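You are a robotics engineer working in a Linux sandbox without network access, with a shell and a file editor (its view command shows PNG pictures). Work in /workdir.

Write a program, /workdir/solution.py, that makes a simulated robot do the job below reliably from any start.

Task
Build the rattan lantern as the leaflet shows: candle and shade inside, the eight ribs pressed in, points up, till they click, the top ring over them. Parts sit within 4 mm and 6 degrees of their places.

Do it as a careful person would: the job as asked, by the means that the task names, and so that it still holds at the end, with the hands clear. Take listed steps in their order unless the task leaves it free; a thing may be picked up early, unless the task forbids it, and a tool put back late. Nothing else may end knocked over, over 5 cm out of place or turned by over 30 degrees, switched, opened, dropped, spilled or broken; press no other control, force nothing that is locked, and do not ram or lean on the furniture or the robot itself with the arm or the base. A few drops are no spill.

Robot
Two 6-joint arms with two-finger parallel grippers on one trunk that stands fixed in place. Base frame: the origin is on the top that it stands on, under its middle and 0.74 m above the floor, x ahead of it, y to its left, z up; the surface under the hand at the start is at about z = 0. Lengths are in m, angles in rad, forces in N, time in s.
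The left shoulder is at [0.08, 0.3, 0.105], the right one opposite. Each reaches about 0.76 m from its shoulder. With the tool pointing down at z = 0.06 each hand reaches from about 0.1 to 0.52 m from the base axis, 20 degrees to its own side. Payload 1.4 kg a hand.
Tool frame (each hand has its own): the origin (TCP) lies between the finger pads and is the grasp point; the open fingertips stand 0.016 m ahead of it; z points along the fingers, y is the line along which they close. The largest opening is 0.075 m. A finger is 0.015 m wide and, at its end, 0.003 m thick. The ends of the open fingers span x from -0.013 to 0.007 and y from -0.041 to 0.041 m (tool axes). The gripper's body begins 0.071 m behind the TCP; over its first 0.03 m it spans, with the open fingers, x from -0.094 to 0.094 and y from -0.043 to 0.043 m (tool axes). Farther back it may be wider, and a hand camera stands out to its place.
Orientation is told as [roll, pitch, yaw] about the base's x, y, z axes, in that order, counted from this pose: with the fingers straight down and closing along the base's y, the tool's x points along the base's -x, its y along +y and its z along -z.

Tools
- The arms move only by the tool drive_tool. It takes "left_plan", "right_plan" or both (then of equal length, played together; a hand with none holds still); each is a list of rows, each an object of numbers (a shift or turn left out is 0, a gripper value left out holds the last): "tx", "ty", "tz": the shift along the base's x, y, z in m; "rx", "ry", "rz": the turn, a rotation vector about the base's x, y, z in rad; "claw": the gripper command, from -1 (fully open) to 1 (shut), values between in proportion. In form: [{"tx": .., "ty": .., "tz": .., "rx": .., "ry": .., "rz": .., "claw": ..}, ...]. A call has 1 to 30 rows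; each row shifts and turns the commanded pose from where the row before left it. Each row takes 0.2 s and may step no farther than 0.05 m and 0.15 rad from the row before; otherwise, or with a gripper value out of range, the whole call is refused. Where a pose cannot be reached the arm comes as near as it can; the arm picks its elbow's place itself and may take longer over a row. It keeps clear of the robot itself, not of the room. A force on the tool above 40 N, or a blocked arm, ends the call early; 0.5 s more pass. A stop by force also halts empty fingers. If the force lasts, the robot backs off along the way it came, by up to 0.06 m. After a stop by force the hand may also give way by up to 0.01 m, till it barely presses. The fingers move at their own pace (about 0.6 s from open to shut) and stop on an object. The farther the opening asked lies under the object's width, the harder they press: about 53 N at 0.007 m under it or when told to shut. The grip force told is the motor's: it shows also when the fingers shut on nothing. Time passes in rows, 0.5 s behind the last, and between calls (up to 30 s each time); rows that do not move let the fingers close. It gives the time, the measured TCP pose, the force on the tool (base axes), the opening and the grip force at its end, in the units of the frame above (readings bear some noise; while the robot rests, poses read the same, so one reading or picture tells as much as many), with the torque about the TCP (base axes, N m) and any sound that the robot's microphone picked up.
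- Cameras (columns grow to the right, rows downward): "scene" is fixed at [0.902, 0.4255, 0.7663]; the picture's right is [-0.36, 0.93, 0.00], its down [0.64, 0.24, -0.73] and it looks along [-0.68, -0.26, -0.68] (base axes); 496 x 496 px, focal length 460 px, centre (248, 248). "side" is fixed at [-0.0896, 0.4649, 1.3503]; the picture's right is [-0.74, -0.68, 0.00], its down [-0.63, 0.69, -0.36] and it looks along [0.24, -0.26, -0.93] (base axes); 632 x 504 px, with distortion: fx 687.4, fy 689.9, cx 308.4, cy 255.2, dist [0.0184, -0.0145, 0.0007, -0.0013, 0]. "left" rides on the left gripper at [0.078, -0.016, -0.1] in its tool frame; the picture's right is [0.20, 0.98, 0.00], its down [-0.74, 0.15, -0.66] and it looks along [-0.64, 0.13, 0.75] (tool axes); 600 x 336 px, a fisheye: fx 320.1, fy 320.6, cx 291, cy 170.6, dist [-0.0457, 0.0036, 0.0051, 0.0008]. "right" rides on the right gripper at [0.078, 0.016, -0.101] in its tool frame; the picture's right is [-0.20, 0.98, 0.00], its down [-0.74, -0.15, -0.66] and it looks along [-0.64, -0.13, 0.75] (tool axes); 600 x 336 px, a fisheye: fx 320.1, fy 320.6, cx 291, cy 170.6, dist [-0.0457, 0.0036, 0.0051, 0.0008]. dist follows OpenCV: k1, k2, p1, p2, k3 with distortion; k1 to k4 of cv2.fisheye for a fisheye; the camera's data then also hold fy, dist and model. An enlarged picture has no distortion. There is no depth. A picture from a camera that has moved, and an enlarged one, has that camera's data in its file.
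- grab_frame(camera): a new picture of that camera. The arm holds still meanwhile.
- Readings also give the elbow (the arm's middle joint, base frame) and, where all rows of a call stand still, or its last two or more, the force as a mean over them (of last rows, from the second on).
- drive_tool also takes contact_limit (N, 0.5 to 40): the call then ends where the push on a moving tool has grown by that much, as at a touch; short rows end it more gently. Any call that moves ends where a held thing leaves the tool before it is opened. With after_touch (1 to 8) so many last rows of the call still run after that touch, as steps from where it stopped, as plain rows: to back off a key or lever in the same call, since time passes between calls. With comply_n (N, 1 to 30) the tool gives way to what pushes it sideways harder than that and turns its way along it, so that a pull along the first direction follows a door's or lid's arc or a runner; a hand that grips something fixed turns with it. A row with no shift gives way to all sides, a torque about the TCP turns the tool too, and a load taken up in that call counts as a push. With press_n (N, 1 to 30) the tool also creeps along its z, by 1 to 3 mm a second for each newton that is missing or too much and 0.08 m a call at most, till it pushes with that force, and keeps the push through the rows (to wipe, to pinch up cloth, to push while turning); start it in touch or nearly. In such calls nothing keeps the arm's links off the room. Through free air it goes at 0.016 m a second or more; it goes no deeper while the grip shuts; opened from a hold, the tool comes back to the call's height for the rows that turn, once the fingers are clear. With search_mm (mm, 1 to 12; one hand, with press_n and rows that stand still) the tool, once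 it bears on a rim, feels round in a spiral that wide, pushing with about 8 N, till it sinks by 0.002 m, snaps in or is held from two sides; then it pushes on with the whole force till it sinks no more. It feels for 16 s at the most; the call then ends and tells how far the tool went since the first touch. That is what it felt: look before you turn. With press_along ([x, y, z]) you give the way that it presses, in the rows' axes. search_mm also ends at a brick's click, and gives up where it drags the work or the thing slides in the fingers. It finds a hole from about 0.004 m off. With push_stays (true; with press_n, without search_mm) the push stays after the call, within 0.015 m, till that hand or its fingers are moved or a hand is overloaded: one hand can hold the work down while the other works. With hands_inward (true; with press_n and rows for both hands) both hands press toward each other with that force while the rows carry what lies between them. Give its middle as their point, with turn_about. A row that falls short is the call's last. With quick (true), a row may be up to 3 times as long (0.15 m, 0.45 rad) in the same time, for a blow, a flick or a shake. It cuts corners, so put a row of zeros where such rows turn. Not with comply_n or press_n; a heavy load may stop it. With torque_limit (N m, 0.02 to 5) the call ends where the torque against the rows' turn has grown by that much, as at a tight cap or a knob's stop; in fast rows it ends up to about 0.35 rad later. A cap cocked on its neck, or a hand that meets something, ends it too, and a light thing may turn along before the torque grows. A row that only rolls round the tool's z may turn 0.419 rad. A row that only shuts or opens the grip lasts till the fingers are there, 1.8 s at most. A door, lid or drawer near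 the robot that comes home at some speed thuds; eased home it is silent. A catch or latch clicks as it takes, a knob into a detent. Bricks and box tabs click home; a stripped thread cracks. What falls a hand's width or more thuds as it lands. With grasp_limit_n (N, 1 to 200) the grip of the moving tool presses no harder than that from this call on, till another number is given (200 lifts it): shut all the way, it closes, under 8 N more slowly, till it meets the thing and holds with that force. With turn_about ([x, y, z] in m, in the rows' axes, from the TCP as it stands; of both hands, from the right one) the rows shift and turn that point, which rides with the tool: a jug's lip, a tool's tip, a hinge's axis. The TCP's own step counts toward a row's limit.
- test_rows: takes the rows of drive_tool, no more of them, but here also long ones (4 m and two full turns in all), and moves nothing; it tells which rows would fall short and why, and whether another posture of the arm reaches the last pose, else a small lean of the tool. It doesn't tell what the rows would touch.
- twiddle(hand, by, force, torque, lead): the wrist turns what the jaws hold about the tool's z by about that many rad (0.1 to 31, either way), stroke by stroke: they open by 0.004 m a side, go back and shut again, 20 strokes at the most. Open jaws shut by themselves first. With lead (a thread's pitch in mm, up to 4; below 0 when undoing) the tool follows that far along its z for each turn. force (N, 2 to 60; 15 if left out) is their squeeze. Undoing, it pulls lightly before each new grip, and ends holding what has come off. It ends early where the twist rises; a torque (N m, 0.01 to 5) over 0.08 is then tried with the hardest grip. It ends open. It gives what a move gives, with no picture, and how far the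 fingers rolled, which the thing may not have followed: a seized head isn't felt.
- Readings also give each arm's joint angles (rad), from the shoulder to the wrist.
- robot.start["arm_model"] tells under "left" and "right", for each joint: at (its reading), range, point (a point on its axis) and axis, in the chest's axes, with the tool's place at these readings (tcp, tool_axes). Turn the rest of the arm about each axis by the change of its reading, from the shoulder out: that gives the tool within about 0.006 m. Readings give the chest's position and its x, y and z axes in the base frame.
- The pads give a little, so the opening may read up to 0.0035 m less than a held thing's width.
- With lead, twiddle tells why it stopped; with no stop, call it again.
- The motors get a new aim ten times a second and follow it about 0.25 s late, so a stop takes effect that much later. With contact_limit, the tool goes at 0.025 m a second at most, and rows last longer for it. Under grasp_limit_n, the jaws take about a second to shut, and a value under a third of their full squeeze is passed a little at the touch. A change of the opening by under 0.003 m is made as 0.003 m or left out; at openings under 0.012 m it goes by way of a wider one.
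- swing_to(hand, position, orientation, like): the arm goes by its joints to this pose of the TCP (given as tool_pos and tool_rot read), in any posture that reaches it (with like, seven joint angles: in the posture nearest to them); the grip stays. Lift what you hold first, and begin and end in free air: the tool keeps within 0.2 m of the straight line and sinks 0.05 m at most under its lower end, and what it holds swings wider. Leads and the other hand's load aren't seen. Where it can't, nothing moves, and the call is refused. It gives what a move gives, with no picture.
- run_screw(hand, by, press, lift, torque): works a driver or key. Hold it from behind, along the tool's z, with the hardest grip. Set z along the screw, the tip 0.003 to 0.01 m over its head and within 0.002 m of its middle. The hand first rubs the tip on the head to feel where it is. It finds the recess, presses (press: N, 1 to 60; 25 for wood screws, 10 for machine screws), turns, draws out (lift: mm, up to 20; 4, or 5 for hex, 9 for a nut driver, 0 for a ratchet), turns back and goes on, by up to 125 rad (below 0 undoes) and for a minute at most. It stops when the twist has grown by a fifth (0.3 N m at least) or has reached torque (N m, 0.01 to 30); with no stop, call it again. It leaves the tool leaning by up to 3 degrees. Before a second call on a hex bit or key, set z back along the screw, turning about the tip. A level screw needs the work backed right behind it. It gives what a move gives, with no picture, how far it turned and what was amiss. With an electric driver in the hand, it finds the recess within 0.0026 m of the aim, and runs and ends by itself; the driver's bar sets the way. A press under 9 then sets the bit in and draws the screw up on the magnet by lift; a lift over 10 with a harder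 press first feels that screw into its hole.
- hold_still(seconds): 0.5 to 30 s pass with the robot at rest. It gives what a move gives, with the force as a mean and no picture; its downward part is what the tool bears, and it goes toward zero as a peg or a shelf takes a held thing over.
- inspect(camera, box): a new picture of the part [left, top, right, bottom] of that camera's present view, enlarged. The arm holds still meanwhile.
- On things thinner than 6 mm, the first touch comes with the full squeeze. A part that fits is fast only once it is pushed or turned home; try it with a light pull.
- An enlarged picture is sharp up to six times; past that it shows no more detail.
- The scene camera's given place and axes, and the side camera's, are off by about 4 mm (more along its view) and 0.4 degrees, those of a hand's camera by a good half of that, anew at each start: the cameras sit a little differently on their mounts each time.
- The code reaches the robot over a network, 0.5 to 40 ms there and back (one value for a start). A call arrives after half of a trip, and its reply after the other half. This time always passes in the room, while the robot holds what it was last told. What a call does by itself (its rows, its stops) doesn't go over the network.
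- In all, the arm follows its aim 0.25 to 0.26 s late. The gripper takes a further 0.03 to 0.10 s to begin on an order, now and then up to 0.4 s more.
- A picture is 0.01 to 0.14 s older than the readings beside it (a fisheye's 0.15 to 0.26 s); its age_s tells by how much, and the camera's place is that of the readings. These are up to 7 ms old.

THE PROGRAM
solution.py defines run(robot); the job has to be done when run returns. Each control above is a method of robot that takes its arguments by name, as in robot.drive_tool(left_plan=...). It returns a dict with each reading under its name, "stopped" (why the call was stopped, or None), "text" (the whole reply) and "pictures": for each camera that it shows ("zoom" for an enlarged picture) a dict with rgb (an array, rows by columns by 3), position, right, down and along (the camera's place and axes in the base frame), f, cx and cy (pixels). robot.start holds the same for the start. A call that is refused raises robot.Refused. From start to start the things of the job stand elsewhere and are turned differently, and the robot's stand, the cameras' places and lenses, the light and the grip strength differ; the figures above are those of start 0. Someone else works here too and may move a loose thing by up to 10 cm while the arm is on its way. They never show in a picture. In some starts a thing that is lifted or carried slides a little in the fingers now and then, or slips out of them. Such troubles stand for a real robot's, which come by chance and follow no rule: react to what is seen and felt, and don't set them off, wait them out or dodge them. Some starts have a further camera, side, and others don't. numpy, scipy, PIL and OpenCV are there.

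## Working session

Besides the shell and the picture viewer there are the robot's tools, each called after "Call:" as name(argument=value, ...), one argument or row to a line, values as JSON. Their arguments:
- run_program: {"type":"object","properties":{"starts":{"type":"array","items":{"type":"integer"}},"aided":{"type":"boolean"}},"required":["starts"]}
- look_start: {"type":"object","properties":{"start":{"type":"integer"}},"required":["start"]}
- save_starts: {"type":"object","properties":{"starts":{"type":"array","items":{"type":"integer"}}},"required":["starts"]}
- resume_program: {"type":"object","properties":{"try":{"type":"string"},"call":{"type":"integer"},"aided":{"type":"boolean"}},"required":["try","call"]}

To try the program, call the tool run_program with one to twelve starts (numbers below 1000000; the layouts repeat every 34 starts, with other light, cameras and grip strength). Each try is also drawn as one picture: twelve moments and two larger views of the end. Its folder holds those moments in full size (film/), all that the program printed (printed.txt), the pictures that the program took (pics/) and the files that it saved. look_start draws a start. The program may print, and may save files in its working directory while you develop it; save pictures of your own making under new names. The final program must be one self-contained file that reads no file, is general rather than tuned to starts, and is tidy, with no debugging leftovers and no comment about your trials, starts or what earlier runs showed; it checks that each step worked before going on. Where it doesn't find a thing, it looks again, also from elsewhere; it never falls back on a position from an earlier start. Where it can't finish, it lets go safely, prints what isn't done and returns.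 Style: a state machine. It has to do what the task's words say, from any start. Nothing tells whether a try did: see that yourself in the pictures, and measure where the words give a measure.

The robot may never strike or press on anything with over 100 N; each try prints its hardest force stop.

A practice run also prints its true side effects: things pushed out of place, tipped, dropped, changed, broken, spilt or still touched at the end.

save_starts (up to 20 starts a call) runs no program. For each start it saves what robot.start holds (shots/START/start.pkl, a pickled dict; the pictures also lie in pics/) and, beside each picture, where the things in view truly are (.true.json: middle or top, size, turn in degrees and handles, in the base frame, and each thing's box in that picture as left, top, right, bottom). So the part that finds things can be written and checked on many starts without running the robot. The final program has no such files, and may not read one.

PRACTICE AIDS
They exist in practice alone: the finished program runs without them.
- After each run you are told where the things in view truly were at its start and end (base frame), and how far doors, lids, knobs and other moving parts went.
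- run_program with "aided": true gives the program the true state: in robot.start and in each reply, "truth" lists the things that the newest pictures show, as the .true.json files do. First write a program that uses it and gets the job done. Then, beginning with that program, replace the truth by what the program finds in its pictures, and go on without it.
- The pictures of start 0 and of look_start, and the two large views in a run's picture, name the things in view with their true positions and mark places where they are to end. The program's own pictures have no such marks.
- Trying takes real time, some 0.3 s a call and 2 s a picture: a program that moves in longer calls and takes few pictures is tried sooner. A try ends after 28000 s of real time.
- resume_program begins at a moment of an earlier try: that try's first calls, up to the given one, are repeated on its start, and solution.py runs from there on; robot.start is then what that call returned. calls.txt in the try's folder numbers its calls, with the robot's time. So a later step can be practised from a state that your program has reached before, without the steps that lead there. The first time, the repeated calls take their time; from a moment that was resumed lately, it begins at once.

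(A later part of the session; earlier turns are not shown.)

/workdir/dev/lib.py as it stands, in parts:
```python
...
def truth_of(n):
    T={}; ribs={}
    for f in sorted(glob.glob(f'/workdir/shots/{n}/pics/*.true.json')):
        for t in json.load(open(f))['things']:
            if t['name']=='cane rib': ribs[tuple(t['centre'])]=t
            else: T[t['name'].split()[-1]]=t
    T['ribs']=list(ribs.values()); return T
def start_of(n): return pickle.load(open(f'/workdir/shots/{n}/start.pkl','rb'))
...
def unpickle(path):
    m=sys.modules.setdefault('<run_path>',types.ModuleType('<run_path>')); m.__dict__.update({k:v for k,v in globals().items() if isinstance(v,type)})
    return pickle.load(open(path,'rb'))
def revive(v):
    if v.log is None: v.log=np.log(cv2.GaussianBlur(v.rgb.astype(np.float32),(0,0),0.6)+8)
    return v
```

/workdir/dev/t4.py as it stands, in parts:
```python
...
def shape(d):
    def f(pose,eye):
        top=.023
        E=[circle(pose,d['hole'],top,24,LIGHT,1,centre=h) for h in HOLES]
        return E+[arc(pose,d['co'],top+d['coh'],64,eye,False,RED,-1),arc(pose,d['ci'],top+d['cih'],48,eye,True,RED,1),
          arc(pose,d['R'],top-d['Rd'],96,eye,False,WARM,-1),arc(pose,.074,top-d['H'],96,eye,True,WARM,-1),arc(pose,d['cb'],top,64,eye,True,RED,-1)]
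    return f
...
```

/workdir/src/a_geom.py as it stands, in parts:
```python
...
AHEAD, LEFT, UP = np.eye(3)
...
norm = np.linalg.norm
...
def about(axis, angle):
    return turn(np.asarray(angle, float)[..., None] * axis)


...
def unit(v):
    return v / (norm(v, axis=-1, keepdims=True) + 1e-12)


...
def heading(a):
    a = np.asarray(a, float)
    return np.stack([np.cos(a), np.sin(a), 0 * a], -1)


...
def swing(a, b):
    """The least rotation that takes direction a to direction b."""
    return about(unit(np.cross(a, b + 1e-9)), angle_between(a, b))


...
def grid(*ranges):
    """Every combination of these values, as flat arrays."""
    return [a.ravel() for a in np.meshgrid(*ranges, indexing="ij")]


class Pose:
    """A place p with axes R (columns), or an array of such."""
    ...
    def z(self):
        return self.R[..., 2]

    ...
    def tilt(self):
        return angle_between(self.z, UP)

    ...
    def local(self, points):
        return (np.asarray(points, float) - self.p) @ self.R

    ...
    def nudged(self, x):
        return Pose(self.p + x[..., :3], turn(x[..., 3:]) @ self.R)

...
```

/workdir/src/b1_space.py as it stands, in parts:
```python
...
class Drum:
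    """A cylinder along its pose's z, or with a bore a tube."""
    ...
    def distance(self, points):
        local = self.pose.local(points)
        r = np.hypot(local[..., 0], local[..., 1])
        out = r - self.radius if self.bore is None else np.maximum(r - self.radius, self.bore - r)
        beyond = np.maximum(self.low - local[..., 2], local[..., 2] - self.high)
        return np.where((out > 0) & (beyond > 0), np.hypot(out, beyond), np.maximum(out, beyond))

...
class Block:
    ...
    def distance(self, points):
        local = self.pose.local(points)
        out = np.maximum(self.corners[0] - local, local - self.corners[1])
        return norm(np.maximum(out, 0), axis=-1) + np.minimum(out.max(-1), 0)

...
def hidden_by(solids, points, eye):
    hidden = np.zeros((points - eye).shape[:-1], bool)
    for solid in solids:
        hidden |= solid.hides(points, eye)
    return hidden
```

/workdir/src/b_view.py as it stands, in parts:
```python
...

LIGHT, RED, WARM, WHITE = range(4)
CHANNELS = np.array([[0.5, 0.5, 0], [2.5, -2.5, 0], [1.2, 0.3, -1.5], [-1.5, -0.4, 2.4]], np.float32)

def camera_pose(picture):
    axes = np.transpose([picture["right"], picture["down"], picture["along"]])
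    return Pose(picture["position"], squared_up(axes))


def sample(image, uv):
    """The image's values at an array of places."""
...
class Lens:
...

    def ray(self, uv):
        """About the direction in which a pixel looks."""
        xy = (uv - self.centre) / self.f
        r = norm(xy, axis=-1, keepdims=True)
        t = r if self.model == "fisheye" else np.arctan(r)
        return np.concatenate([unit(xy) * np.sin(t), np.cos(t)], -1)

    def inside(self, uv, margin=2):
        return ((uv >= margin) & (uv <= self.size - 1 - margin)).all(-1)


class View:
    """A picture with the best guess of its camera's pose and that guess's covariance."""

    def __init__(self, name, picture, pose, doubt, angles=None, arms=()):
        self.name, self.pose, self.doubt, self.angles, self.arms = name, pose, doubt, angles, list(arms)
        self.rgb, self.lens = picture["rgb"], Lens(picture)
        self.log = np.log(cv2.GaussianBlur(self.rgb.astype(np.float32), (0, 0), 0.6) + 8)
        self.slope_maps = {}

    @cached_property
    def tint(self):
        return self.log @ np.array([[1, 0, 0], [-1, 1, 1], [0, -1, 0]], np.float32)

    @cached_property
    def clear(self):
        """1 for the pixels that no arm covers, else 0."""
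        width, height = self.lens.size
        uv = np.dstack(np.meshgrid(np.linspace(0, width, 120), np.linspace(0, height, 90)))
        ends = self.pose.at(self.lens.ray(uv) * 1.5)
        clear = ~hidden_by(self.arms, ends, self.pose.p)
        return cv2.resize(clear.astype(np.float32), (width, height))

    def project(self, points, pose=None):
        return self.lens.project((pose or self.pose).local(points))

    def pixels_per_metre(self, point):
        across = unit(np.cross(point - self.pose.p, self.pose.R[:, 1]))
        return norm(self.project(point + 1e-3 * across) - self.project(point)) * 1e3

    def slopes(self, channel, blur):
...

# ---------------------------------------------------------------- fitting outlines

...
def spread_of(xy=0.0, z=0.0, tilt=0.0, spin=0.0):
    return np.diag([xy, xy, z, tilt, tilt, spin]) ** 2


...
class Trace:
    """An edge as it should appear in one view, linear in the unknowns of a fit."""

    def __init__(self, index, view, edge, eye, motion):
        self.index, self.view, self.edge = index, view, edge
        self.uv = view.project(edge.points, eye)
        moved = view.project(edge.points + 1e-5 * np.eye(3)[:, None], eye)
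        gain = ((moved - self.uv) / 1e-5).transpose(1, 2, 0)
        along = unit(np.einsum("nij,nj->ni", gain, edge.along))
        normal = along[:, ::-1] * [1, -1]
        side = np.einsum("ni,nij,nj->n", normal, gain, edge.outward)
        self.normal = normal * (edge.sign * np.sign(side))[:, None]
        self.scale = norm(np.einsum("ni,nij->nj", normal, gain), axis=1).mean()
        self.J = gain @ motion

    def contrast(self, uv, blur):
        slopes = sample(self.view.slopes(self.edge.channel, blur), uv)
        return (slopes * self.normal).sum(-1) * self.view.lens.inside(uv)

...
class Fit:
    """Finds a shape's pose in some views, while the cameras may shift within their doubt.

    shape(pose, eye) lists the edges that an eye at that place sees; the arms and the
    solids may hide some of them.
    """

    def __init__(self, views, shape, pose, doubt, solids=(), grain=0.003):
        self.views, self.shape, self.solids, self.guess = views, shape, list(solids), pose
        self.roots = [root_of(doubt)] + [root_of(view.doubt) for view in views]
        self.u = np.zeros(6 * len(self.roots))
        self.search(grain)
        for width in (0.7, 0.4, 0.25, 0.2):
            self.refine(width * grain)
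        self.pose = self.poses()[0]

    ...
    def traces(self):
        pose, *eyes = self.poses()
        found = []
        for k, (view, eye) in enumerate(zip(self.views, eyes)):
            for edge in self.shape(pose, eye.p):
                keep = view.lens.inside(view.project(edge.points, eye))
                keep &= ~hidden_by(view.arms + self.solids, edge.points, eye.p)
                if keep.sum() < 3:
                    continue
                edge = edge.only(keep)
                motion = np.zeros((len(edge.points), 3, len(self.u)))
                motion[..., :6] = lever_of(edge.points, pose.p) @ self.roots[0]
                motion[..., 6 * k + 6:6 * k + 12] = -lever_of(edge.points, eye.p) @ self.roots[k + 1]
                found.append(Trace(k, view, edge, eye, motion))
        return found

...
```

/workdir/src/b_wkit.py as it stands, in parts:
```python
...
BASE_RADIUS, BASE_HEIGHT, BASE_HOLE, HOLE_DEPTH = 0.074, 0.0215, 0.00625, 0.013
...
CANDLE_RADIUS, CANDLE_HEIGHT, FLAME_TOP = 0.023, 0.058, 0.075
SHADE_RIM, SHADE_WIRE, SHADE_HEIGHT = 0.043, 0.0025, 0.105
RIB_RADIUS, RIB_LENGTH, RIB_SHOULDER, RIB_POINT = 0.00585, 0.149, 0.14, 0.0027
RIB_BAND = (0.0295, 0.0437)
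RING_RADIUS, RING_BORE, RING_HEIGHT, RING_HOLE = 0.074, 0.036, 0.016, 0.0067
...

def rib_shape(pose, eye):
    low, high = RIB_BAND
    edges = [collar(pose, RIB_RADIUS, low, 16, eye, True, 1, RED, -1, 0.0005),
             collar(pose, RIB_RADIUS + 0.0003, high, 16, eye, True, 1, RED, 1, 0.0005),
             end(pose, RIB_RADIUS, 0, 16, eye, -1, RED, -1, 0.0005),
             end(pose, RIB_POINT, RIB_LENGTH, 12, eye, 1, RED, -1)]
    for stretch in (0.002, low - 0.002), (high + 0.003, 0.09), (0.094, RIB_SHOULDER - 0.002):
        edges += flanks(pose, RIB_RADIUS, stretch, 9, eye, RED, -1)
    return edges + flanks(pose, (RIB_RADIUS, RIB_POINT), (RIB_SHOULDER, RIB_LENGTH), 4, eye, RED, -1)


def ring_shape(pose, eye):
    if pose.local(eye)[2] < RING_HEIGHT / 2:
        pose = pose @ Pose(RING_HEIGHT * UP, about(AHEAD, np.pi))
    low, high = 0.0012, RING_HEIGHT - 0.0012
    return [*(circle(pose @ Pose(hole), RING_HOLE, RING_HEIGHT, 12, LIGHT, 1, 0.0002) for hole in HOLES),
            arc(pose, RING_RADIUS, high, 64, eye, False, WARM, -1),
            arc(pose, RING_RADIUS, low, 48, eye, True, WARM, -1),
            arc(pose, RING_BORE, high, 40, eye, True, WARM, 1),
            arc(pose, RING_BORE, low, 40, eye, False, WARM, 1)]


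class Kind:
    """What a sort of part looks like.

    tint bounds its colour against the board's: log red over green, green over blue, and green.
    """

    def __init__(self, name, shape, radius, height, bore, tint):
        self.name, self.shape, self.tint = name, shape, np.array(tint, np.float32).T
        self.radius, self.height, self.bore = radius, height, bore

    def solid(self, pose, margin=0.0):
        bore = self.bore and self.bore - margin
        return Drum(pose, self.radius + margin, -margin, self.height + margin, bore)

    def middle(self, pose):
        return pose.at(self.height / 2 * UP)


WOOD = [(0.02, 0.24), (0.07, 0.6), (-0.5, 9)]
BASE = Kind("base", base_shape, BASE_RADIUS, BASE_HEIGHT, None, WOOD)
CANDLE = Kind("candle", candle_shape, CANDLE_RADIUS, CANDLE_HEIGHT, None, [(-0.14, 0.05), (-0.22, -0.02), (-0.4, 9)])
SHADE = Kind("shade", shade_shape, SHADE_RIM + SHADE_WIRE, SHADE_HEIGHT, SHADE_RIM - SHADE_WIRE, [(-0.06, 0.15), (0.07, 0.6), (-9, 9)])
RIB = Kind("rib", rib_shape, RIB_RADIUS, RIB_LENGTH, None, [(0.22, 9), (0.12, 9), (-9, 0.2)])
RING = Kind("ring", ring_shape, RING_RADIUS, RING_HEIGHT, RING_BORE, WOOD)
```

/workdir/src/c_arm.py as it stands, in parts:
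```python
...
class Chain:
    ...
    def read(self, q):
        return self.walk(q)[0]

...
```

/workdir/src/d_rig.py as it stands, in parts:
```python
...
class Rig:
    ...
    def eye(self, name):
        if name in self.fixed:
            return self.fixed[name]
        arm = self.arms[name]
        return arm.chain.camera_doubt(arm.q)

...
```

View /workdir/v/a.png

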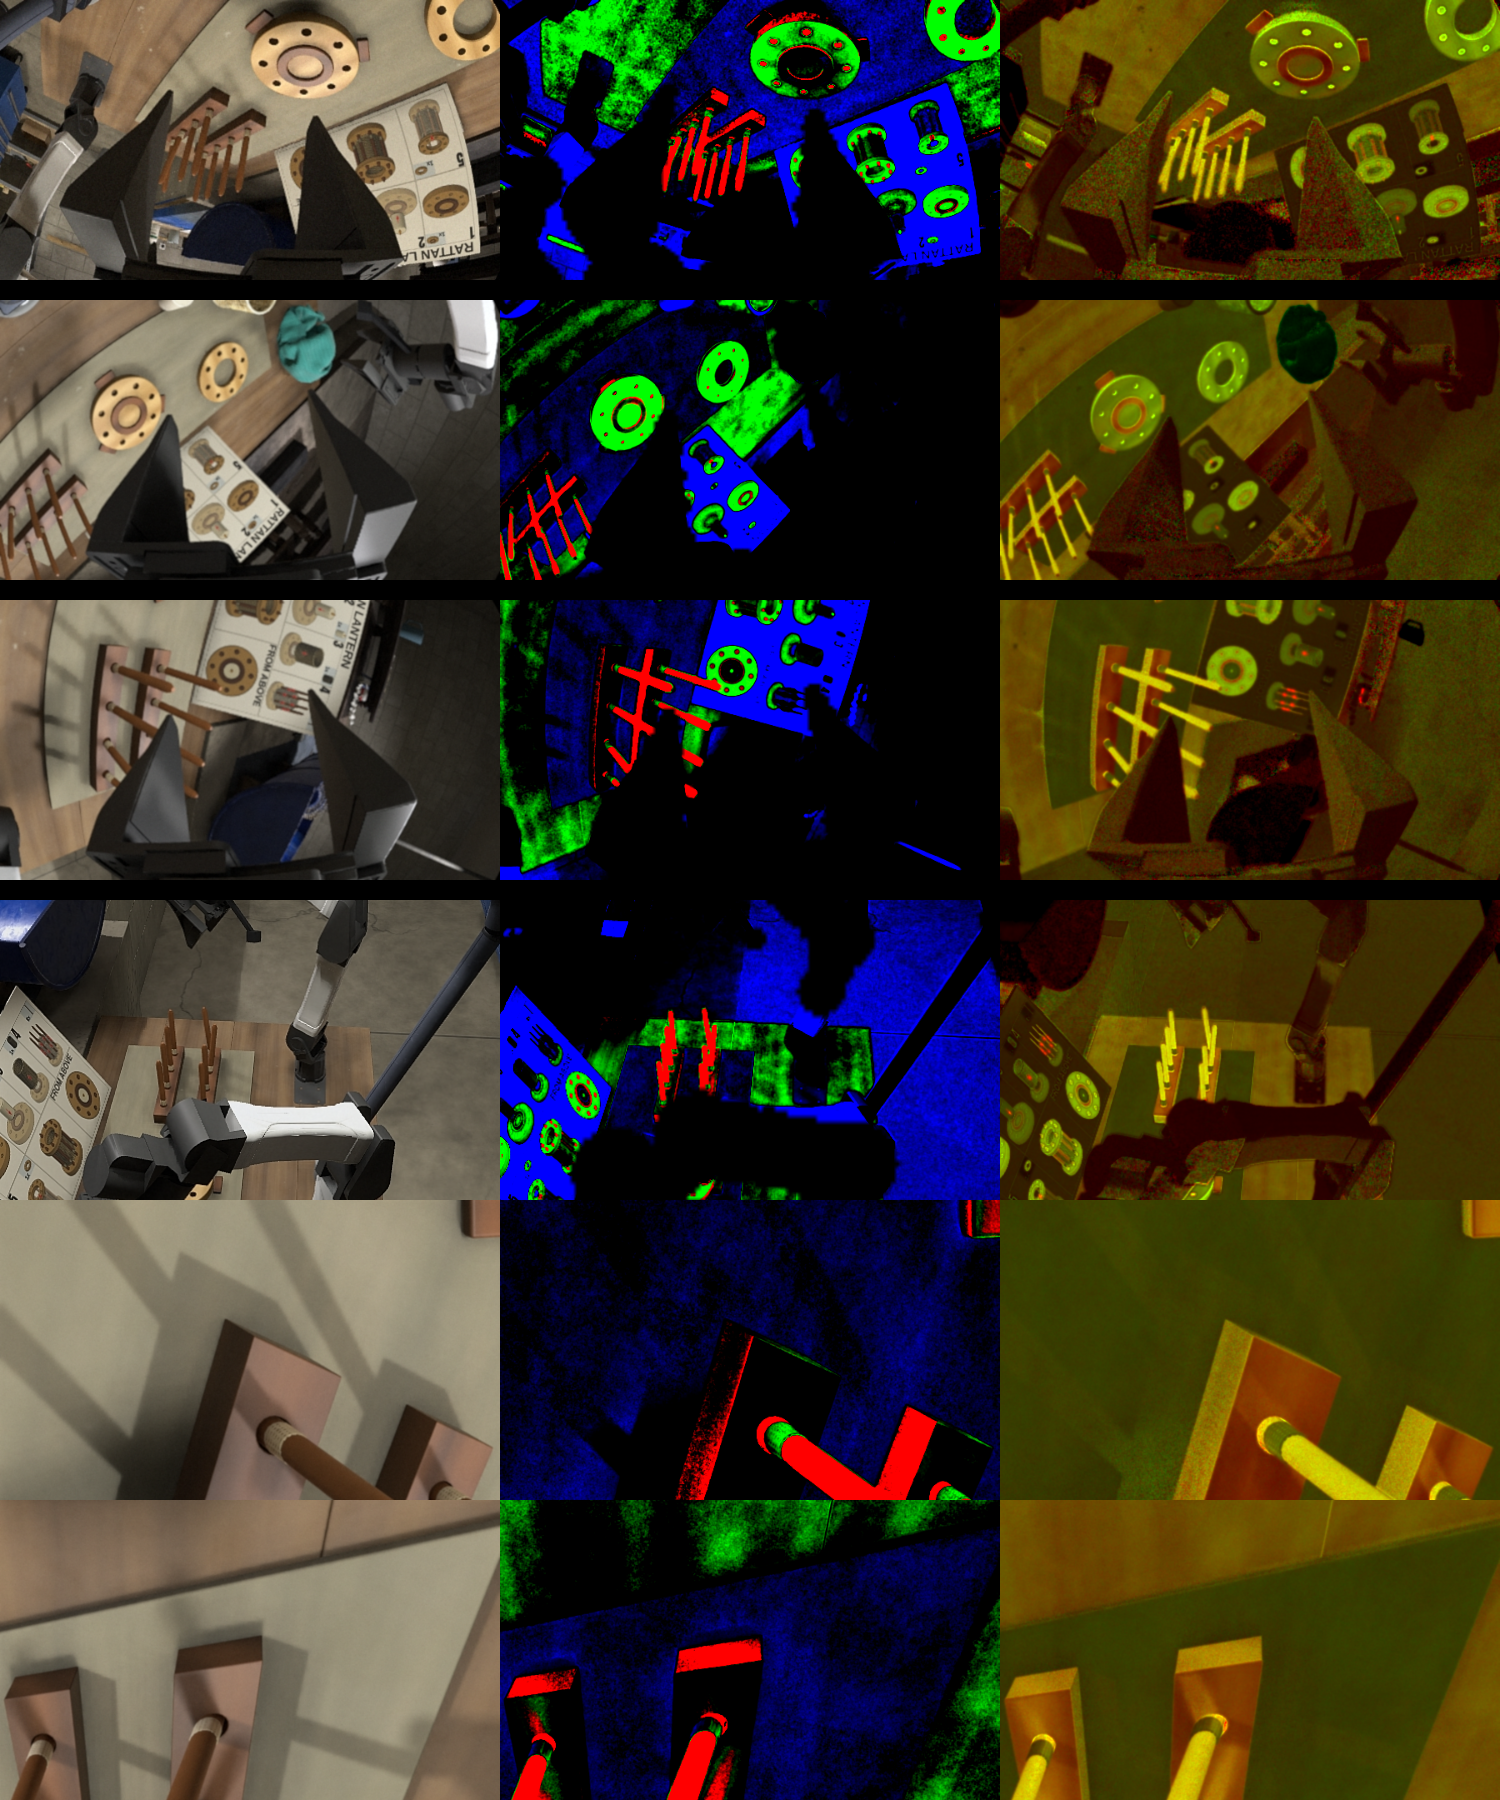

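```bash
cd /workdir; python3 - <<'E'
exec(open('dev/lib.py').read())
for n in range(34):
    T=truth_of(n); b=np.array(T['base']['centre'])*[1,1,0]
    o=[]
    for k,t in T.items():
        if k in('ribs','base','candle','shade','ring','board'): continue
        c=t.get('centre',t.get('top')); o.append(f"{k} {np.round((np.array(c)-b)*100).astype(int).tolist()} {np.round(np.array(t.get('size',[0]))*100).astype(int).tolist()}")
    s=start_of(n)
    print(n,'; '.join(o),'| cam',np.round(s['pictures']['scene']['position'],1).tolist(), np.round(s['left_tool_pos'],2).tolist(), np.round(s['right_tool_pos'],2).tolist()) if n<34 else 0
E
```

```text
0 leaflet [31, 8, 13] [42, 19, 26]; t-shirt [15, 55, 5] [0] | cam [0.9, 0.4, 0.8] [0.4, 0.3, 0.11] [0.4, -0.3, 0.13]
1 leaflet [27, -1, 13] [42, 19, 26]; t-shirt [15, 55, 5] [0] | cam [1.1, 0.3, 1.0] [0.4, 0.3, 0.13] [0.4, -0.3, 0.13]
2 leaflet [31, 7, 13] [42, 19, 26]; t-shirt [15, 55, 5] [0] | cam [0.3, 0.7, 0.9] [0.4, 0.3, 0.13] [0.4, -0.3, 0.13]
3 leaflet [28, -8, 13] [42, 19, 26]; t-shirt [15, 55, 5] [0] | cam [-0.5, 1.0, 1.5] [0.4, 0.3, 0.13] [0.4, -0.3, 0.13]
4 leaflet [31, 9, 13] [42, 19, 26]; t-shirt [15, 55, 5] [0] | cam [-0.3, 0.9, 1.0] [0.4, 0.3, 0.13] [0.4, -0.3, 0.13]
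5 leaflet [31, 6, 13] [42, 19, 26]; t-shirt [15, 55, 5] [0] | cam [1.2, 0.6, 0.8] [0.4, 0.3, 0.13] [0.4, -0.3, 0.13]
6 leaflet [29, 8, 13] [42, 19, 26]; t-shirt [15, 55, 5] [0] | cam [-0.8, 1.4, 1.5] [0.4, 0.3, 0.12] [0.4, -0.3, 0.13]
7 leaflet [30, 2, 13] [42, 19, 26]; t-shirt [15, 55, 5] [0] | cam [-0.1, 0.0, 0.6] [0.4, 0.3, 0.14] [0.4, -0.3, 0.13]
8 leaflet [29, -6, 13] [42, 19, 26]; t-shirt [15, 55, 5] [0] | cam [1.3, 0.1, 0.9] [0.4, 0.3, 0.12] [0.4, -0.3, 0.13]
9 leaflet [28, 4, 13] [42, 19, 26]; t-shirt [15, 55, 5] [0] | cam [1.3, 0.2, 0.9] [0.4, 0.3, 0.12] [0.4, -0.3, 0.13]
10 leaflet [28, 5, 13] [42, 19, 26]; t-shirt [15, 55, 5] [0] | cam [1.0, 0.4, 0.6] [0.4, 0.3, 0.13] [0.4, -0.3, 0.13]
11 leaflet [29, 6, 13] [42, 19, 26]; t-shirt [15, 55, 5] [0] | cam [-0.5, 1.1, 1.3] [0.4, 0.3, 0.13] [0.4, -0.3, 0.13]
12 t-shirt [15, 55, 5] [0] | cam [-0.4, 0.4, 0.6] [0.4, 0.3, 0.13] [0.16, -0.54, 0.13]
13 leaflet [29, 3, 13] [42, 19, 26]; t-shirt [15, 55, 5] [0] | cam [1.2, 0.7, 1.5] [0.4, 0.3, 0.13] [0.4, -0.3, 0.13]
14 leaflet [30, -3, 13] [42, 19, 26]; t-shirt [15, 55, 5] [0] | cam [-0.2, -0.3, 0.8] [0.4, 0.3, 0.13] [0.4, -0.3, 0.13]
15 leaflet [29, -6, 13] [42, 19, 26]; t-shirt [15, 55, 5] [0]; flap [-18, 24, -21] [0] | cam [1.4, 0.2, 1.3] [0.4, 0.3, 0.13] [0.4, -0.3, 0.13]
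16 leaflet [28, 0, 13] [42, 19, 26]; t-shirt [15, 55, 5] [0] | cam [-0.2, 0.8, 0.6] [0.4, 0.3, 0.13] [0.4, -0.3, 0.13]
17 leaflet [29, -5, 13] [42, 19, 26]; t-shirt [15, 55, 5] [0] | cam [-0.3, -0.3, 0.8] [0.4, 0.3, 0.13] [0.4, -0.3, 0.13]
18 leaflet [30, -1, 13] [42, 19, 26]; t-shirt [15, 55, 5] [0] | cam [-0.2, -0.2, 0.9] [0.4, 0.3, 0.12] [0.4, -0.3, 0.13]
19 leaflet [28, -2, 13] [42, 19, 26]; t-shirt [15, 55, 5] [0] | cam [0.8, 0.5, 0.7] [0.4, 0.3, 0.11] [0.4, -0.3, 0.13]
20 leaflet [30, 10, 13] [42, 19, 26]; t-shirt [15, 55, 5] [0] | cam [-0.2, -0.3, 0.8] [0.4, 0.3, 0.13] [0.4, -0.3, 0.13]
21 leaflet [29, 6, 13] [42, 19, 26]; t-shirt [15, 55, 5] [0] | cam [1.1, 0.4, 1.1] [0.4, 0.3, 0.13] [0.4, -0.3, 0.13]
22 leaflet [31, 0, 13] [42, 19, 26]; t-shirt [15, 55, 5] [0] | cam [-0.1, 0.8, 1.2] [0.4, 0.3, 0.13] [0.4, -0.3, 0.13]
23 leaflet [30, -4, 13] [42, 19, 26]; t-shirt [15, 55, 5] [0] | cam [1.3, 0.6, 1.4] [0.4, 0.3, 0.13] [0.4, -0.3, 0.13]
24 leaflet [29, 5, 13] [42, 19, 26]; t-shirt [15, 55, 5] [0] | cam [0.3, 0.9, 1.2] [0.4, 0.3, 0.13] [0.4, -0.3, 0.13]
25 leaflet [29, -6, 13] [42, 19, 26]; t-shirt [15, 55, 5] [0] | cam [-0.4, 0.7, 1.2] [0.4, 0.3, 0.13] [0.4, -0.3, 0.13]
26 leaflet [32, -2, 13] [42, 19, 26]; t-shirt [15, 55, 5] [0] | cam [-0.2, -0.3, 0.9] [0.4, 0.3, 0.13] [0.31, -0.3, 0.13]
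27 leaflet [30, 4, 13] [42, 19, 26]; t-shirt [15, 55, 5] [0] | cam [0.7, 0.5, 0.9] [0.4, 0.3, 0.13] [0.4, -0.3, 0.13]
28 leaflet [31, 5, 13] [42, 19, 26]; t-shirt [15, 55, 5] [0] | cam [-0.4, 1.0, 1.4] [0.4, 0.3, 0.13] [0.4, -0.3, 0.13]
29 t-shirt [15, 55, 5] [0]; leaflet [28, -6, 13] [42, 19, 26] | cam [0.1, 0.9, 1.1] [0.4, 0.3, 0.13] [0.4, -0.3, 0.13]
30 leaflet [28, -6, 13] [42, 19, 26]; t-shirt [15, 55, 5] [0] | cam [0.3, 1.2, 1.5] [0.4, 0.3, 0.13] [0.4, -0.3, 0.13]
31 leaflet [30, -5, 13] [42, 19, 26]; t-shirt [15, 55, 5] [0] | cam [0.4, 1.2, 1.5] [0.4, 0.3, 0.13] [0.4, -0.3, 0.13]
32 leaflet [30, -4, 13] [42, 19, 26]; t-shirt [15, 55, 5] [0] | cam [1.1, 0.1, 0.6] [0.4, 0.3, 0.12] [0.4, -0.3, 0.13]
33 leaflet [29, 8, 13] [42, 19, 26]; t-shirt [15, 55, 5] [0] | cam [-0.1, 0.6, 0.8] [0.4, 0.3, 0.13] [0.4, -0.3, 0.13]
```

```bash
cd /workdir; python3 - <<'E'
s=open('src/b_view.py').read()
a=s.index('LIGHT, RED'); b=s.index('def camera_pose')
s=s[:a]+'''# Mixes of the logarithms of red, green and blue.
LIGHT, RED, WARM, BROWN, WHITE = range(5)
CHANNELS = np.array([[0.5, 0.5, 0], [2.5, -2.5, 0], [1.2, 0.3, -1.5], [2, -1, -1],
                     [-1.5, -0.4, 2.4]], np.float32)


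'''+s[b:]
a=s.index('    def ray('); b=s.index('# ---------------------------------------------------------------- fitting')
s=s[:a]+'''    def ray(self, uv):
        """The direction in which a pixel looks."""
        xy = np.zeros(uv.shape)
        for _ in range(3):
            xy += (uv - self.project(self.ideal_ray(xy))) / self.f
        return self.ideal_ray(xy)

    def ideal_ray(self, xy):
        r = norm(xy, axis=-1, keepdims=True)
        t = r if self.model == "fisheye" else np.arctan(r)
        return np.concatenate([unit(xy) * np.sin(t), np.cos(t)], -1)

    def inside(self, uv, margin=2):
        return ((uv >= margin) & (uv <= self.size - 1 - margin)).all(-1)


class View:
    """A picture, the best guess of its camera's pose with its covariance, and the arms in it."""

    def __init__(self, name, picture, pose, doubt, angles, arms):
        self.name, self.pose, self.doubt, self.angles, self.arms = name, pose, doubt, angles, arms
        self.rgb, self.lens = picture["rgb"], Lens(picture)
        self.log = np.log(cv2.GaussianBlur(self.rgb.astype(np.float32), (0, 0), 0.6) + 8)
        self.slope_maps = {}

    @property
    def tint(self):
        return self.log @ np.array([[1, 0, 0], [-1, 1, 1], [0, -1, 0]], np.float32)

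    @cached_property
    def clear(self):
        return self.free_of(self.arms, 5)

    def free_of(self, solids, step):
        """A picture that is 0 where one of the solids lies along the line of sight, else 1."""
        size = self.lens.size
        centres = [(np.arange(n) + 0.5) * side / n - 0.5 for side, n in zip(size, size // step)]
        ends = self.pose.at(3 * self.lens.ray(np.dstack(np.meshgrid(*centres))))
        return cv2.resize(np.float32(~hidden_by(solids, ends, self.pose.p)), tuple(size))

    def project(self, points, pose=None):
        return self.lens.project((pose or self.pose).local(points))

    def slopes(self, channel, blur):
        """A channel's gradient, scaled so that a step of height h reads h."""
        blur = 2 ** (round(2 * np.log2(max(blur, 1.0))) / 2)
        if (channel, blur) not in self.slope_maps:
            if len(self.slope_maps) > 8:
                del self.slope_maps[next(iter(self.slope_maps))]
            smooth = cv2.GaussianBlur(self.log @ CHANNELS[channel], (0, 0), blur)
            gain = 2.5 * np.hypot(blur, 1.0)
            self.slope_maps[channel, blur] = np.dstack(np.gradient(smooth)[::-1]) * np.float32(gain)
        return self.slope_maps[channel, blur]


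'''+s[b:]
s=s.replace('''    def __init__(self, index, view, edge, eye, motion):
        self.index, self.view, self.edge = index, view, edge''','''    def __init__(self, index, view, edge, eye, motion, mask):
        self.index, self.view, self.edge, self.mask = index, view, edge, mask''')
s=s.replace('''        return (slopes * self.normal).sum(-1) * self.view.lens.inside(uv)''','''        contrast = (slopes * self.normal).sum(-1) * self.view.lens.inside(uv)
        return contrast if self.mask is None else contrast * sample(self.mask, uv)''')
s=s.replace('''sees; the arms and the
    solids may hide some of them.''','''sees. The arms and the solids
    may hide some of them; where the twins of the shape show, the pictures are ignored.''')
s=s.replace('''solids=(), grain=0.003):
        self.views, self.shape, self.solids, self.guess = views, shape, list(solids), pose''','''solids=(), twins=(), grain=0.003):
        self.views, self.shape, self.solids, self.guess = views, shape, list(solids), pose
        self.masks = [view.free_of(twins, 4) if twins else None for view in views]''')
a=s.index('        for k, (view, eye) in enumerate(zip(self.views, eyes)):'); b=s.index('                if keep.sum() < 3:')
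s=s[:a]+'''        for k, (view, eye, mask) in enumerate(zip(self.views, eyes, self.masks)):
            edges = self.shape(pose, eye.p)
            points = np.vstack([edge.points for edge in edges])
            uv = view.project(points, eye)
            visible = view.lens.inside(uv) & ~hidden_by(view.arms + self.solids, points, eye.p)
            if mask is not None:
                visible &= sample(mask, uv) > 0.5
            for edge, keep in zip(edges, np.split(visible, np.cumsum([len(e.points) for e in edges]))):
'''+s[b:]
s=s.replace("Trace(k, view, edge, eye, motion))","Trace(k, view, edge, eye, motion, mask))")
open('src/b_view.py','w').write(s)

s=open('src/b_wkit.py').read()
a=s.index('def rib_shape'); b=s.index('def ring_shape')
s=s[:a]+s[a:b].replace('RED','BROWN')+s[b:]
a=s.index('class Kind')
s=s[:a]+'''class Kind:
    """What a sort of part looks like.

    tint bounds its colour against the board's: log red over green, green over blue, and green.
    Between the heights in band it has another colour.
    """

    def __init__(self, name, shape, radius, height, tint, bore=None, band=(0, 0), spin=0.0):
        self.name, self.shape, self.tint = name, shape, np.array(tint, np.float32).T
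        self.radius, self.height, self.bore, self.band, self.spin = radius, height, bore, band, spin

    def solid(self, pose, margin=0.0):
        bore = self.bore and self.bore - margin
        return Drum(pose, self.radius + margin, -margin, self.height + margin, bore)

    def middle(self, pose):
        return pose.at(self.height / 2 * UP)

    def rims(self, pose, heights=None):
        """Points round it at these heights, or at its ends."""
        angle, height = grid(np.arange(8) * np.pi / 4, heights or (0, self.height))
        return pose.at(self.radius * heading(angle) + height[:, None] * UP)

    def balls(self, pose):
        """It as balls (x, y, z, radius)."""
        radius = 0.01 if self.bore else self.radius
        heights = np.linspace(radius / 2, self.height - radius / 2, int(self.height / 2.5 / radius) + 2)
        around = np.arange(16) * np.pi / 8 if self.bore else [0]
        angle, height = grid(around, heights)
        centres = (self.radius - radius / 2) * bool(self.bore) * heading(angle) + height[:, None] * UP
        return np.c_[pose.at(centres), np.full(len(centres), radius)]


WOOD = [(0.02, 0.24), (0.07, 0.6), (-0.5, 9)]
BASE = Kind("base", base_shape, BASE_RADIUS, BASE_HEIGHT, WOOD, spin=0.25)
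CANDLE = Kind("candle", candle_shape, CANDLE_RADIUS, CANDLE_HEIGHT,
              [(-0.14, 0.05), (-0.22, -0.03), (-0.4, 9)])
SHADE = Kind("shade", shade_shape, SHADE_RIM + SHADE_WIRE, SHADE_HEIGHT,
             [(-0.06, 0.15), (0.07, 0.6), (-9, 9)], bore=SHADE_RIM - SHADE_WIRE)
RIB = Kind("rib", rib_shape, RIB_RADIUS, RIB_LENGTH, [(0.22, 9), (0.14, 9), (-9, 0.2)], band=RIB_BAND)
RING = Kind("ring", ring_shape, RING_RADIUS, RING_HEIGHT, WOOD, bore=RING_BORE, spin=0.25)


'''
open('src/b_wkit.py','w').write(s)
E
cat > src/b_xfind.py <<'E'
# ---------------------------------------------------------------- finding parts

STANDING, FALLEN = (0, 0.08), (np.pi / 2, 0.3)


def board_tint(views, board):
    """The colour of these points of the board, as the views of one camera show it."""
    tints = []
    for view in views:
        uv = view.project(board)
        tints.append(sample(view.tint, uv)[view.lens.inside(uv) & (sample(view.clear, uv) > 0.5)])
    tints = np.vstack(tints)
    return np.median(tints if len(tints) > 20 else views[0].tint.reshape(-1, 3), axis=0)


def spaced(places, merits, spacing):
    """The best entry of each box of this size, the best first."""
    order = np.argsort(-merits)
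    first = np.unique(np.floor(places[order] / spacing) @ [1, 1e3, 1e6], return_index=True)[1]
    return order[np.sort(first)]


class Volume:
    """The space over the table in cells, each telling how much like a kind the views show it."""

    CELL, CORNER, SIZE = 0.004, np.array([-0.02, -0.736, 0.0]), np.array([176, 368, 48])

    def __init__(self, views, kind, board):
        total, count = np.zeros((2, *self.SIZE[::-1]), np.float32)
        y, x = np.mgrid[2:self.SIZE[1]:4, 2:self.SIZE[0]:4]
        usual = {name: board_tint([view for view in views if view.name == name], board)
                 for name in {view.name for view in views}}
        for view in views:
            tint = view.tint - usual[view.name]
            inside = np.minimum(tint - kind.tint[0], kind.tint[1] - tint) / [0.06, 0.06, 0.3]
            likeness = np.clip(inside + 0.5, 0, 1).prod(-1)
            image = np.float32(np.dstack([likeness * view.clear, view.clear]))
            for level in range(self.SIZE[2]):
                coarse = self.CORNER + self.CELL * np.dstack([x, y, 0 * x + level + 0.5])
                uv = cv2.resize(np.float32(view.project(coarse)), None, fx=4, fy=4)
                seen = cv2.remap(image, uv, None, cv2.INTER_LINEAR)
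                total[level] += seen[..., 0]
                count[level] += seen[..., 1]
        self.kind, self.cells = kind, np.pad((total / (count + 0.5)).T ** 2, 1)
        self.random = np.random.default_rng(len(views))
        self.reach = np.array([kind.radius, kind.radius, kind.height / 2]) + 0.012
        points = self.random.uniform(-self.reach, self.reach, (8000, 3))
        heights = points[:, 2] + kind.height / 2
        depth = kind.solid(Pose(-kind.height / 2 * UP)).distance(points)
        banded = (heights > kind.band[0]) & (heights < kind.band[1])
        self.body = points[(depth < -0.0015) & ~banded][:64]
        self.halo = np.vstack([points[(depth > 0.005) & (depth < 0.012)][:56],
                               points[(depth < -0.0015) & banded][:6],
                               np.outer([-1, -0.96, 0.96, 1], self.reach * UP)])

    def at(self, points):
        index = np.clip(((points - self.CORNER) / self.CELL + 1).astype(int), 0, self.SIZE + 1)
        return self.cells[index[..., 0], index[..., 1], index[..., 2]]

    def merit(self, centred, floor):
        """How well a body fills likely cells, stands out, and rests between the floor's heights."""
        body = centred.at(self.body)
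        low = body[..., 2].min(-1)
        return (self.at(body).mean(-1) - self.at(centred.at(self.halo)).mean(-1)
                - 10 * np.abs(low - np.clip(low, *floor)))

    def candidates(self, taken, tilt, floor=(0, 0.045)):
        """Likely poses outside the taken solids, the best first; tilt is a mean and a scatter."""
        random, count = self.random, 30000
        cells = np.argwhere(self.cells > 0.1)
        places = self.CORNER + self.CELL * (cells - 0.5)
        weights = np.float64(self.cells[tuple(cells.T)]) ** 2
        for solid in taken:
            weights *= solid.distance(places) > 0.004
        if weights.sum() == 0:
            return []
        axes = about(heading(random.uniform(0, 2 * np.pi, count)), random.normal(*tilt, count))
        poses = Pose(random.choice(places, count, p=weights / weights.sum()), axes)
        poses = poses @ Pose(-random.choice(self.body, count))
        freedom = np.r_[[1] * 3, [(tilt[1] > 0) / self.reach.max()] * 3]
        for kept, step, rounds in (1500, 0.005, 12), (300, 0.003, 25), (80, 0.002, 30):
            merits = self.merit(poses, floor)
            best = spaced(poses.p, merits, 4 * step)[:kept]
            p, R, merits = poses.p[best], poses.R[best], merits[best]
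            for _ in range(rounds):
                jitter = random.normal(0, step, (len(p), 6)) * freedom
                jitter[:, :3] += random.normal(0, 2 * step, (len(p), 1)) * R[..., 2]
                tried = Pose(p, R).nudged(jitter * random.random((len(p), 1)))
                scores = self.merit(tried, floor)
                better = scores > merits
                p[better], R[better], merits[better] = tried.p[better], tried.R[better], scores[better]
            poses = Pose(p, R)
        found, taken = [], list(taken)
        for k in np.argsort(-merits)[:np.count_nonzero(merits > 0.04)]:
            body, axis = poses[k].at(self.body), poses[k].z * np.sign(poses[k].z[2])
            if all(np.mean(solid.distance(body) < 0.004) < 0.4 for solid in taken):
                found.append(Pose(poses[k].p - self.kind.height / 2 * axis, swing(UP, axis)))
                taken.append(self.kind.solid(found[-1]))
        return found


E
cat > dev/t6.py <<'E'
exec(open('/workdir/dev/lib.py').read())
D,n=unpickle('/workdir/runs/015_start29/data.pkl')
vs=[revive(v) for v in D['survey']]; B=D['B']; T=truth_of(29)
if len(sys.argv)>1: vs+=[revive(v) for k,c,v in D['close'] if k=='rib'][:4]
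board=B.p+np.c_[tuple(grid(np.linspace(-.1,.14,12),np.linspace(-.38,.38,30),[0]))]
for kind in (CANDLE,SHADE,RING,RIB):
    t=time.time(); V=Volume(vs,kind,board); t1=time.time(); C=V.candidates([BASE.solid(B)],STANDING); print(kind.name,t1-t,time.time()-t1)
    tr=np.array([r['centre'] for r in T['ribs']] if kind is RIB else [T[kind.name]['centre']])
    for i,pose in enumerate(C[:12 if kind is RIB else 3]):
        t=time.time(); m=V.merit(Pose(kind.middle(pose),pose.R),(0,.045))
        F=Fit(vs,kind.shape,pose,spread_of(.004,.006,.08,kind.spin),twins=[kind.solid(p) for p in C[:8] if p is not pose] if kind is RIB else [],solids=[Block(Pose([0,0,0]),[0,-.4,0],[.5,-.1,.035])]*(kind is RIB))
        e=lambda p: (lambda d:d[norm(d,axis=1).argmin()]*1e3)(kind.middle(p)-tr)
        print(f'  {m:.2f}',e(pose),f'{np.degrees(pose.tilt):.0f} -> {F.support:.2f} {F.seen.sum():.0f}',e(F.pose),f'{np.degrees(F.pose.tilt):.0f} t{time.time()-t:.1f}')
E
python3 dev/t6.py; python3 dev/t6.py 1 | tail -13
```

```text
candle 0.9664385318756104 0.7998461723327637
  0.46 [ 6.91 -5.28 -7.44] 16 -> 0.77 171 [ 2.5  -0.2  -8.39] 14 t0.2
  0.38 [ 500.5  -145.52   20.57] 15 -> 0.11 31 [ 499.32 -144.98   20.47] 17 t0.3
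  0.40 [ 358.41 -425.45   -9.81] 14 -> 0.30 85 [ 365.54 -425.09  -15.74] 21 t0.3
shade 0.6759548187255859 0.6696524620056152
  0.21 [-0.76  0.68 -5.25] 10 -> 0.69 281 [ 0.08  0.27 -0.16] 0 t0.3
  0.18 [ -6.94 -47.47  29.36] 10 -> 0.18 63 [ -3.69 -45.99  24.03] 9 t0.3
  0.14 [-15.88 -60.    26.31] 5 -> 0.16 57 [-14.87 -67.6   19.13] 5 t0.3
ring 0.6809742450714111 0.7363624572753906
  0.43 [ 5.58  3.48 -5.14] 2 -> 0.57 449 [ 0.42  0.31 -0.16] 0 t0.6
  0.28 [-2.83 -3.95 13.2 ] 5 -> 0.59 463 [-0.5   0.19  0.33] 0 t0.6
  0.19 [ -80.13 -240.45   29.79] 7 -> 0.33 220 [ -75.29 -239.53    6.58] 2 t0.5
rib 0.6507768630981445 0.6020207405090332
  0.55 [-0.06  1.08 -1.02] 1 -> 0.60 161 [0.88 0.61 0.06] 1 t0.7
  0.50 [-1.06 -0.58 -1.26] 1 -> 0.53 124 [ 1.29 -1.53 -4.3 ] 2 t0.6
  0.51 [-1.91  0.71 -1.04] 2 -> 0.55 175 [-0.12 -1.53  0.89] 1 t0.6
  0.49 [-0.86 -0.56 -0.42] 1 -> 0.65 203 [ 0.61 -0.53  0.09] 2 t0.7
  0.48 [-0.9   2.93 -0.37] 1 -> 0.68 177 [ 0.35  0.31 -0.27] 4 t0.6
  0.45 [-0.76 -2.03 -2.48] 0 -> 0.61 151 [ 0.42 -0.85  0.32] 0 t0.6
  0.43 [-1.44 -0.88 -1.72] 7 -> 0.58 171 [-0.24  0.03  1.48] 8 t0.6
  0.43 [ 0.15 -3.6   0.34] 3 -> 0.81 171 [ 0.03 -1.63  0.88] 7 t0.5
  0.22 [ 53.04  26.42 -12.1 ] 2 -> 0.50 76 [ 52.62  26.38 -24.8 ] 1 t0.6
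  0.20 [ 7.22 10.63  2.02] 13 -> 0.38 74 [ 3.6   6.24 -0.2 ] 13 t0.6
  0.19 [ 38.16 -21.58  18.63] 6 -> 0.26 57 [ 39.76 -23.    22.69] 5 t0.6
  0.16 [-26.27  10.97  17.13] 1 -> 0.45 73 [-27.73   8.58  13.92] 2 t0.5
rib 0.726815938949585 0.39217233657836914
  0.59 [-1.95 -1.89 -1.86] 8 -> 0.80 265 [-0.15 -1.22  0.34] 8 t0.7
  0.58 [-1.26  0.09  1.15] 0 -> 0.57 233 [ 0.91 -0.6  -0.55] 1 t0.7
  0.57 [-2.16  0.3  -2.58] 0 -> 0.65 264 [-0.03 -0.5   0.41] 1 t0.8
  0.55 [-0.47 -1.41 -1.43] 9 -> 0.71 310 [-0.06 -0.72  1.16] 9 t0.8
  0.54 [ 0.08 -0.36 -6.76] 1 -> 0.67 218 [-1.34 -0.3   0.68] 1 t0.7
  0.53 [-0.24 -0.24 -5.64] 1 -> 0.58 210 [ 0.67 -0.54 -3.44] 0 t0.7
  0.52 [0.4  0.81 1.42] 1 -> 0.60 209 [-0.46 -1.16  0.46] 0 t0.7
  0.49 [-2.07 -0.65 -9.8 ] 2 -> 0.57 209 [ 0.01 -1.23  0.69] 1 t0.9
  0.25 [ 8.4  -5.67 14.85] 11 -> 0.70 111 [ 2.93 -3.25 -3.66] 4 t0.9
  0.25 [ 52.74 -26.35  -8.76] 2 -> 0.45 73 [ 52.76  26.88 -28.18] 0 t0.8
  0.20 [-8.62  9.21 19.8 ] 7 -> 0.44 73 [-7.57  9.54  7.67] 10 t0.7
  0.20 [12.11 -5.2   6.27] 17 -> 0.26 57 [11.13 -6.76  2.03] 14 t0.9
```

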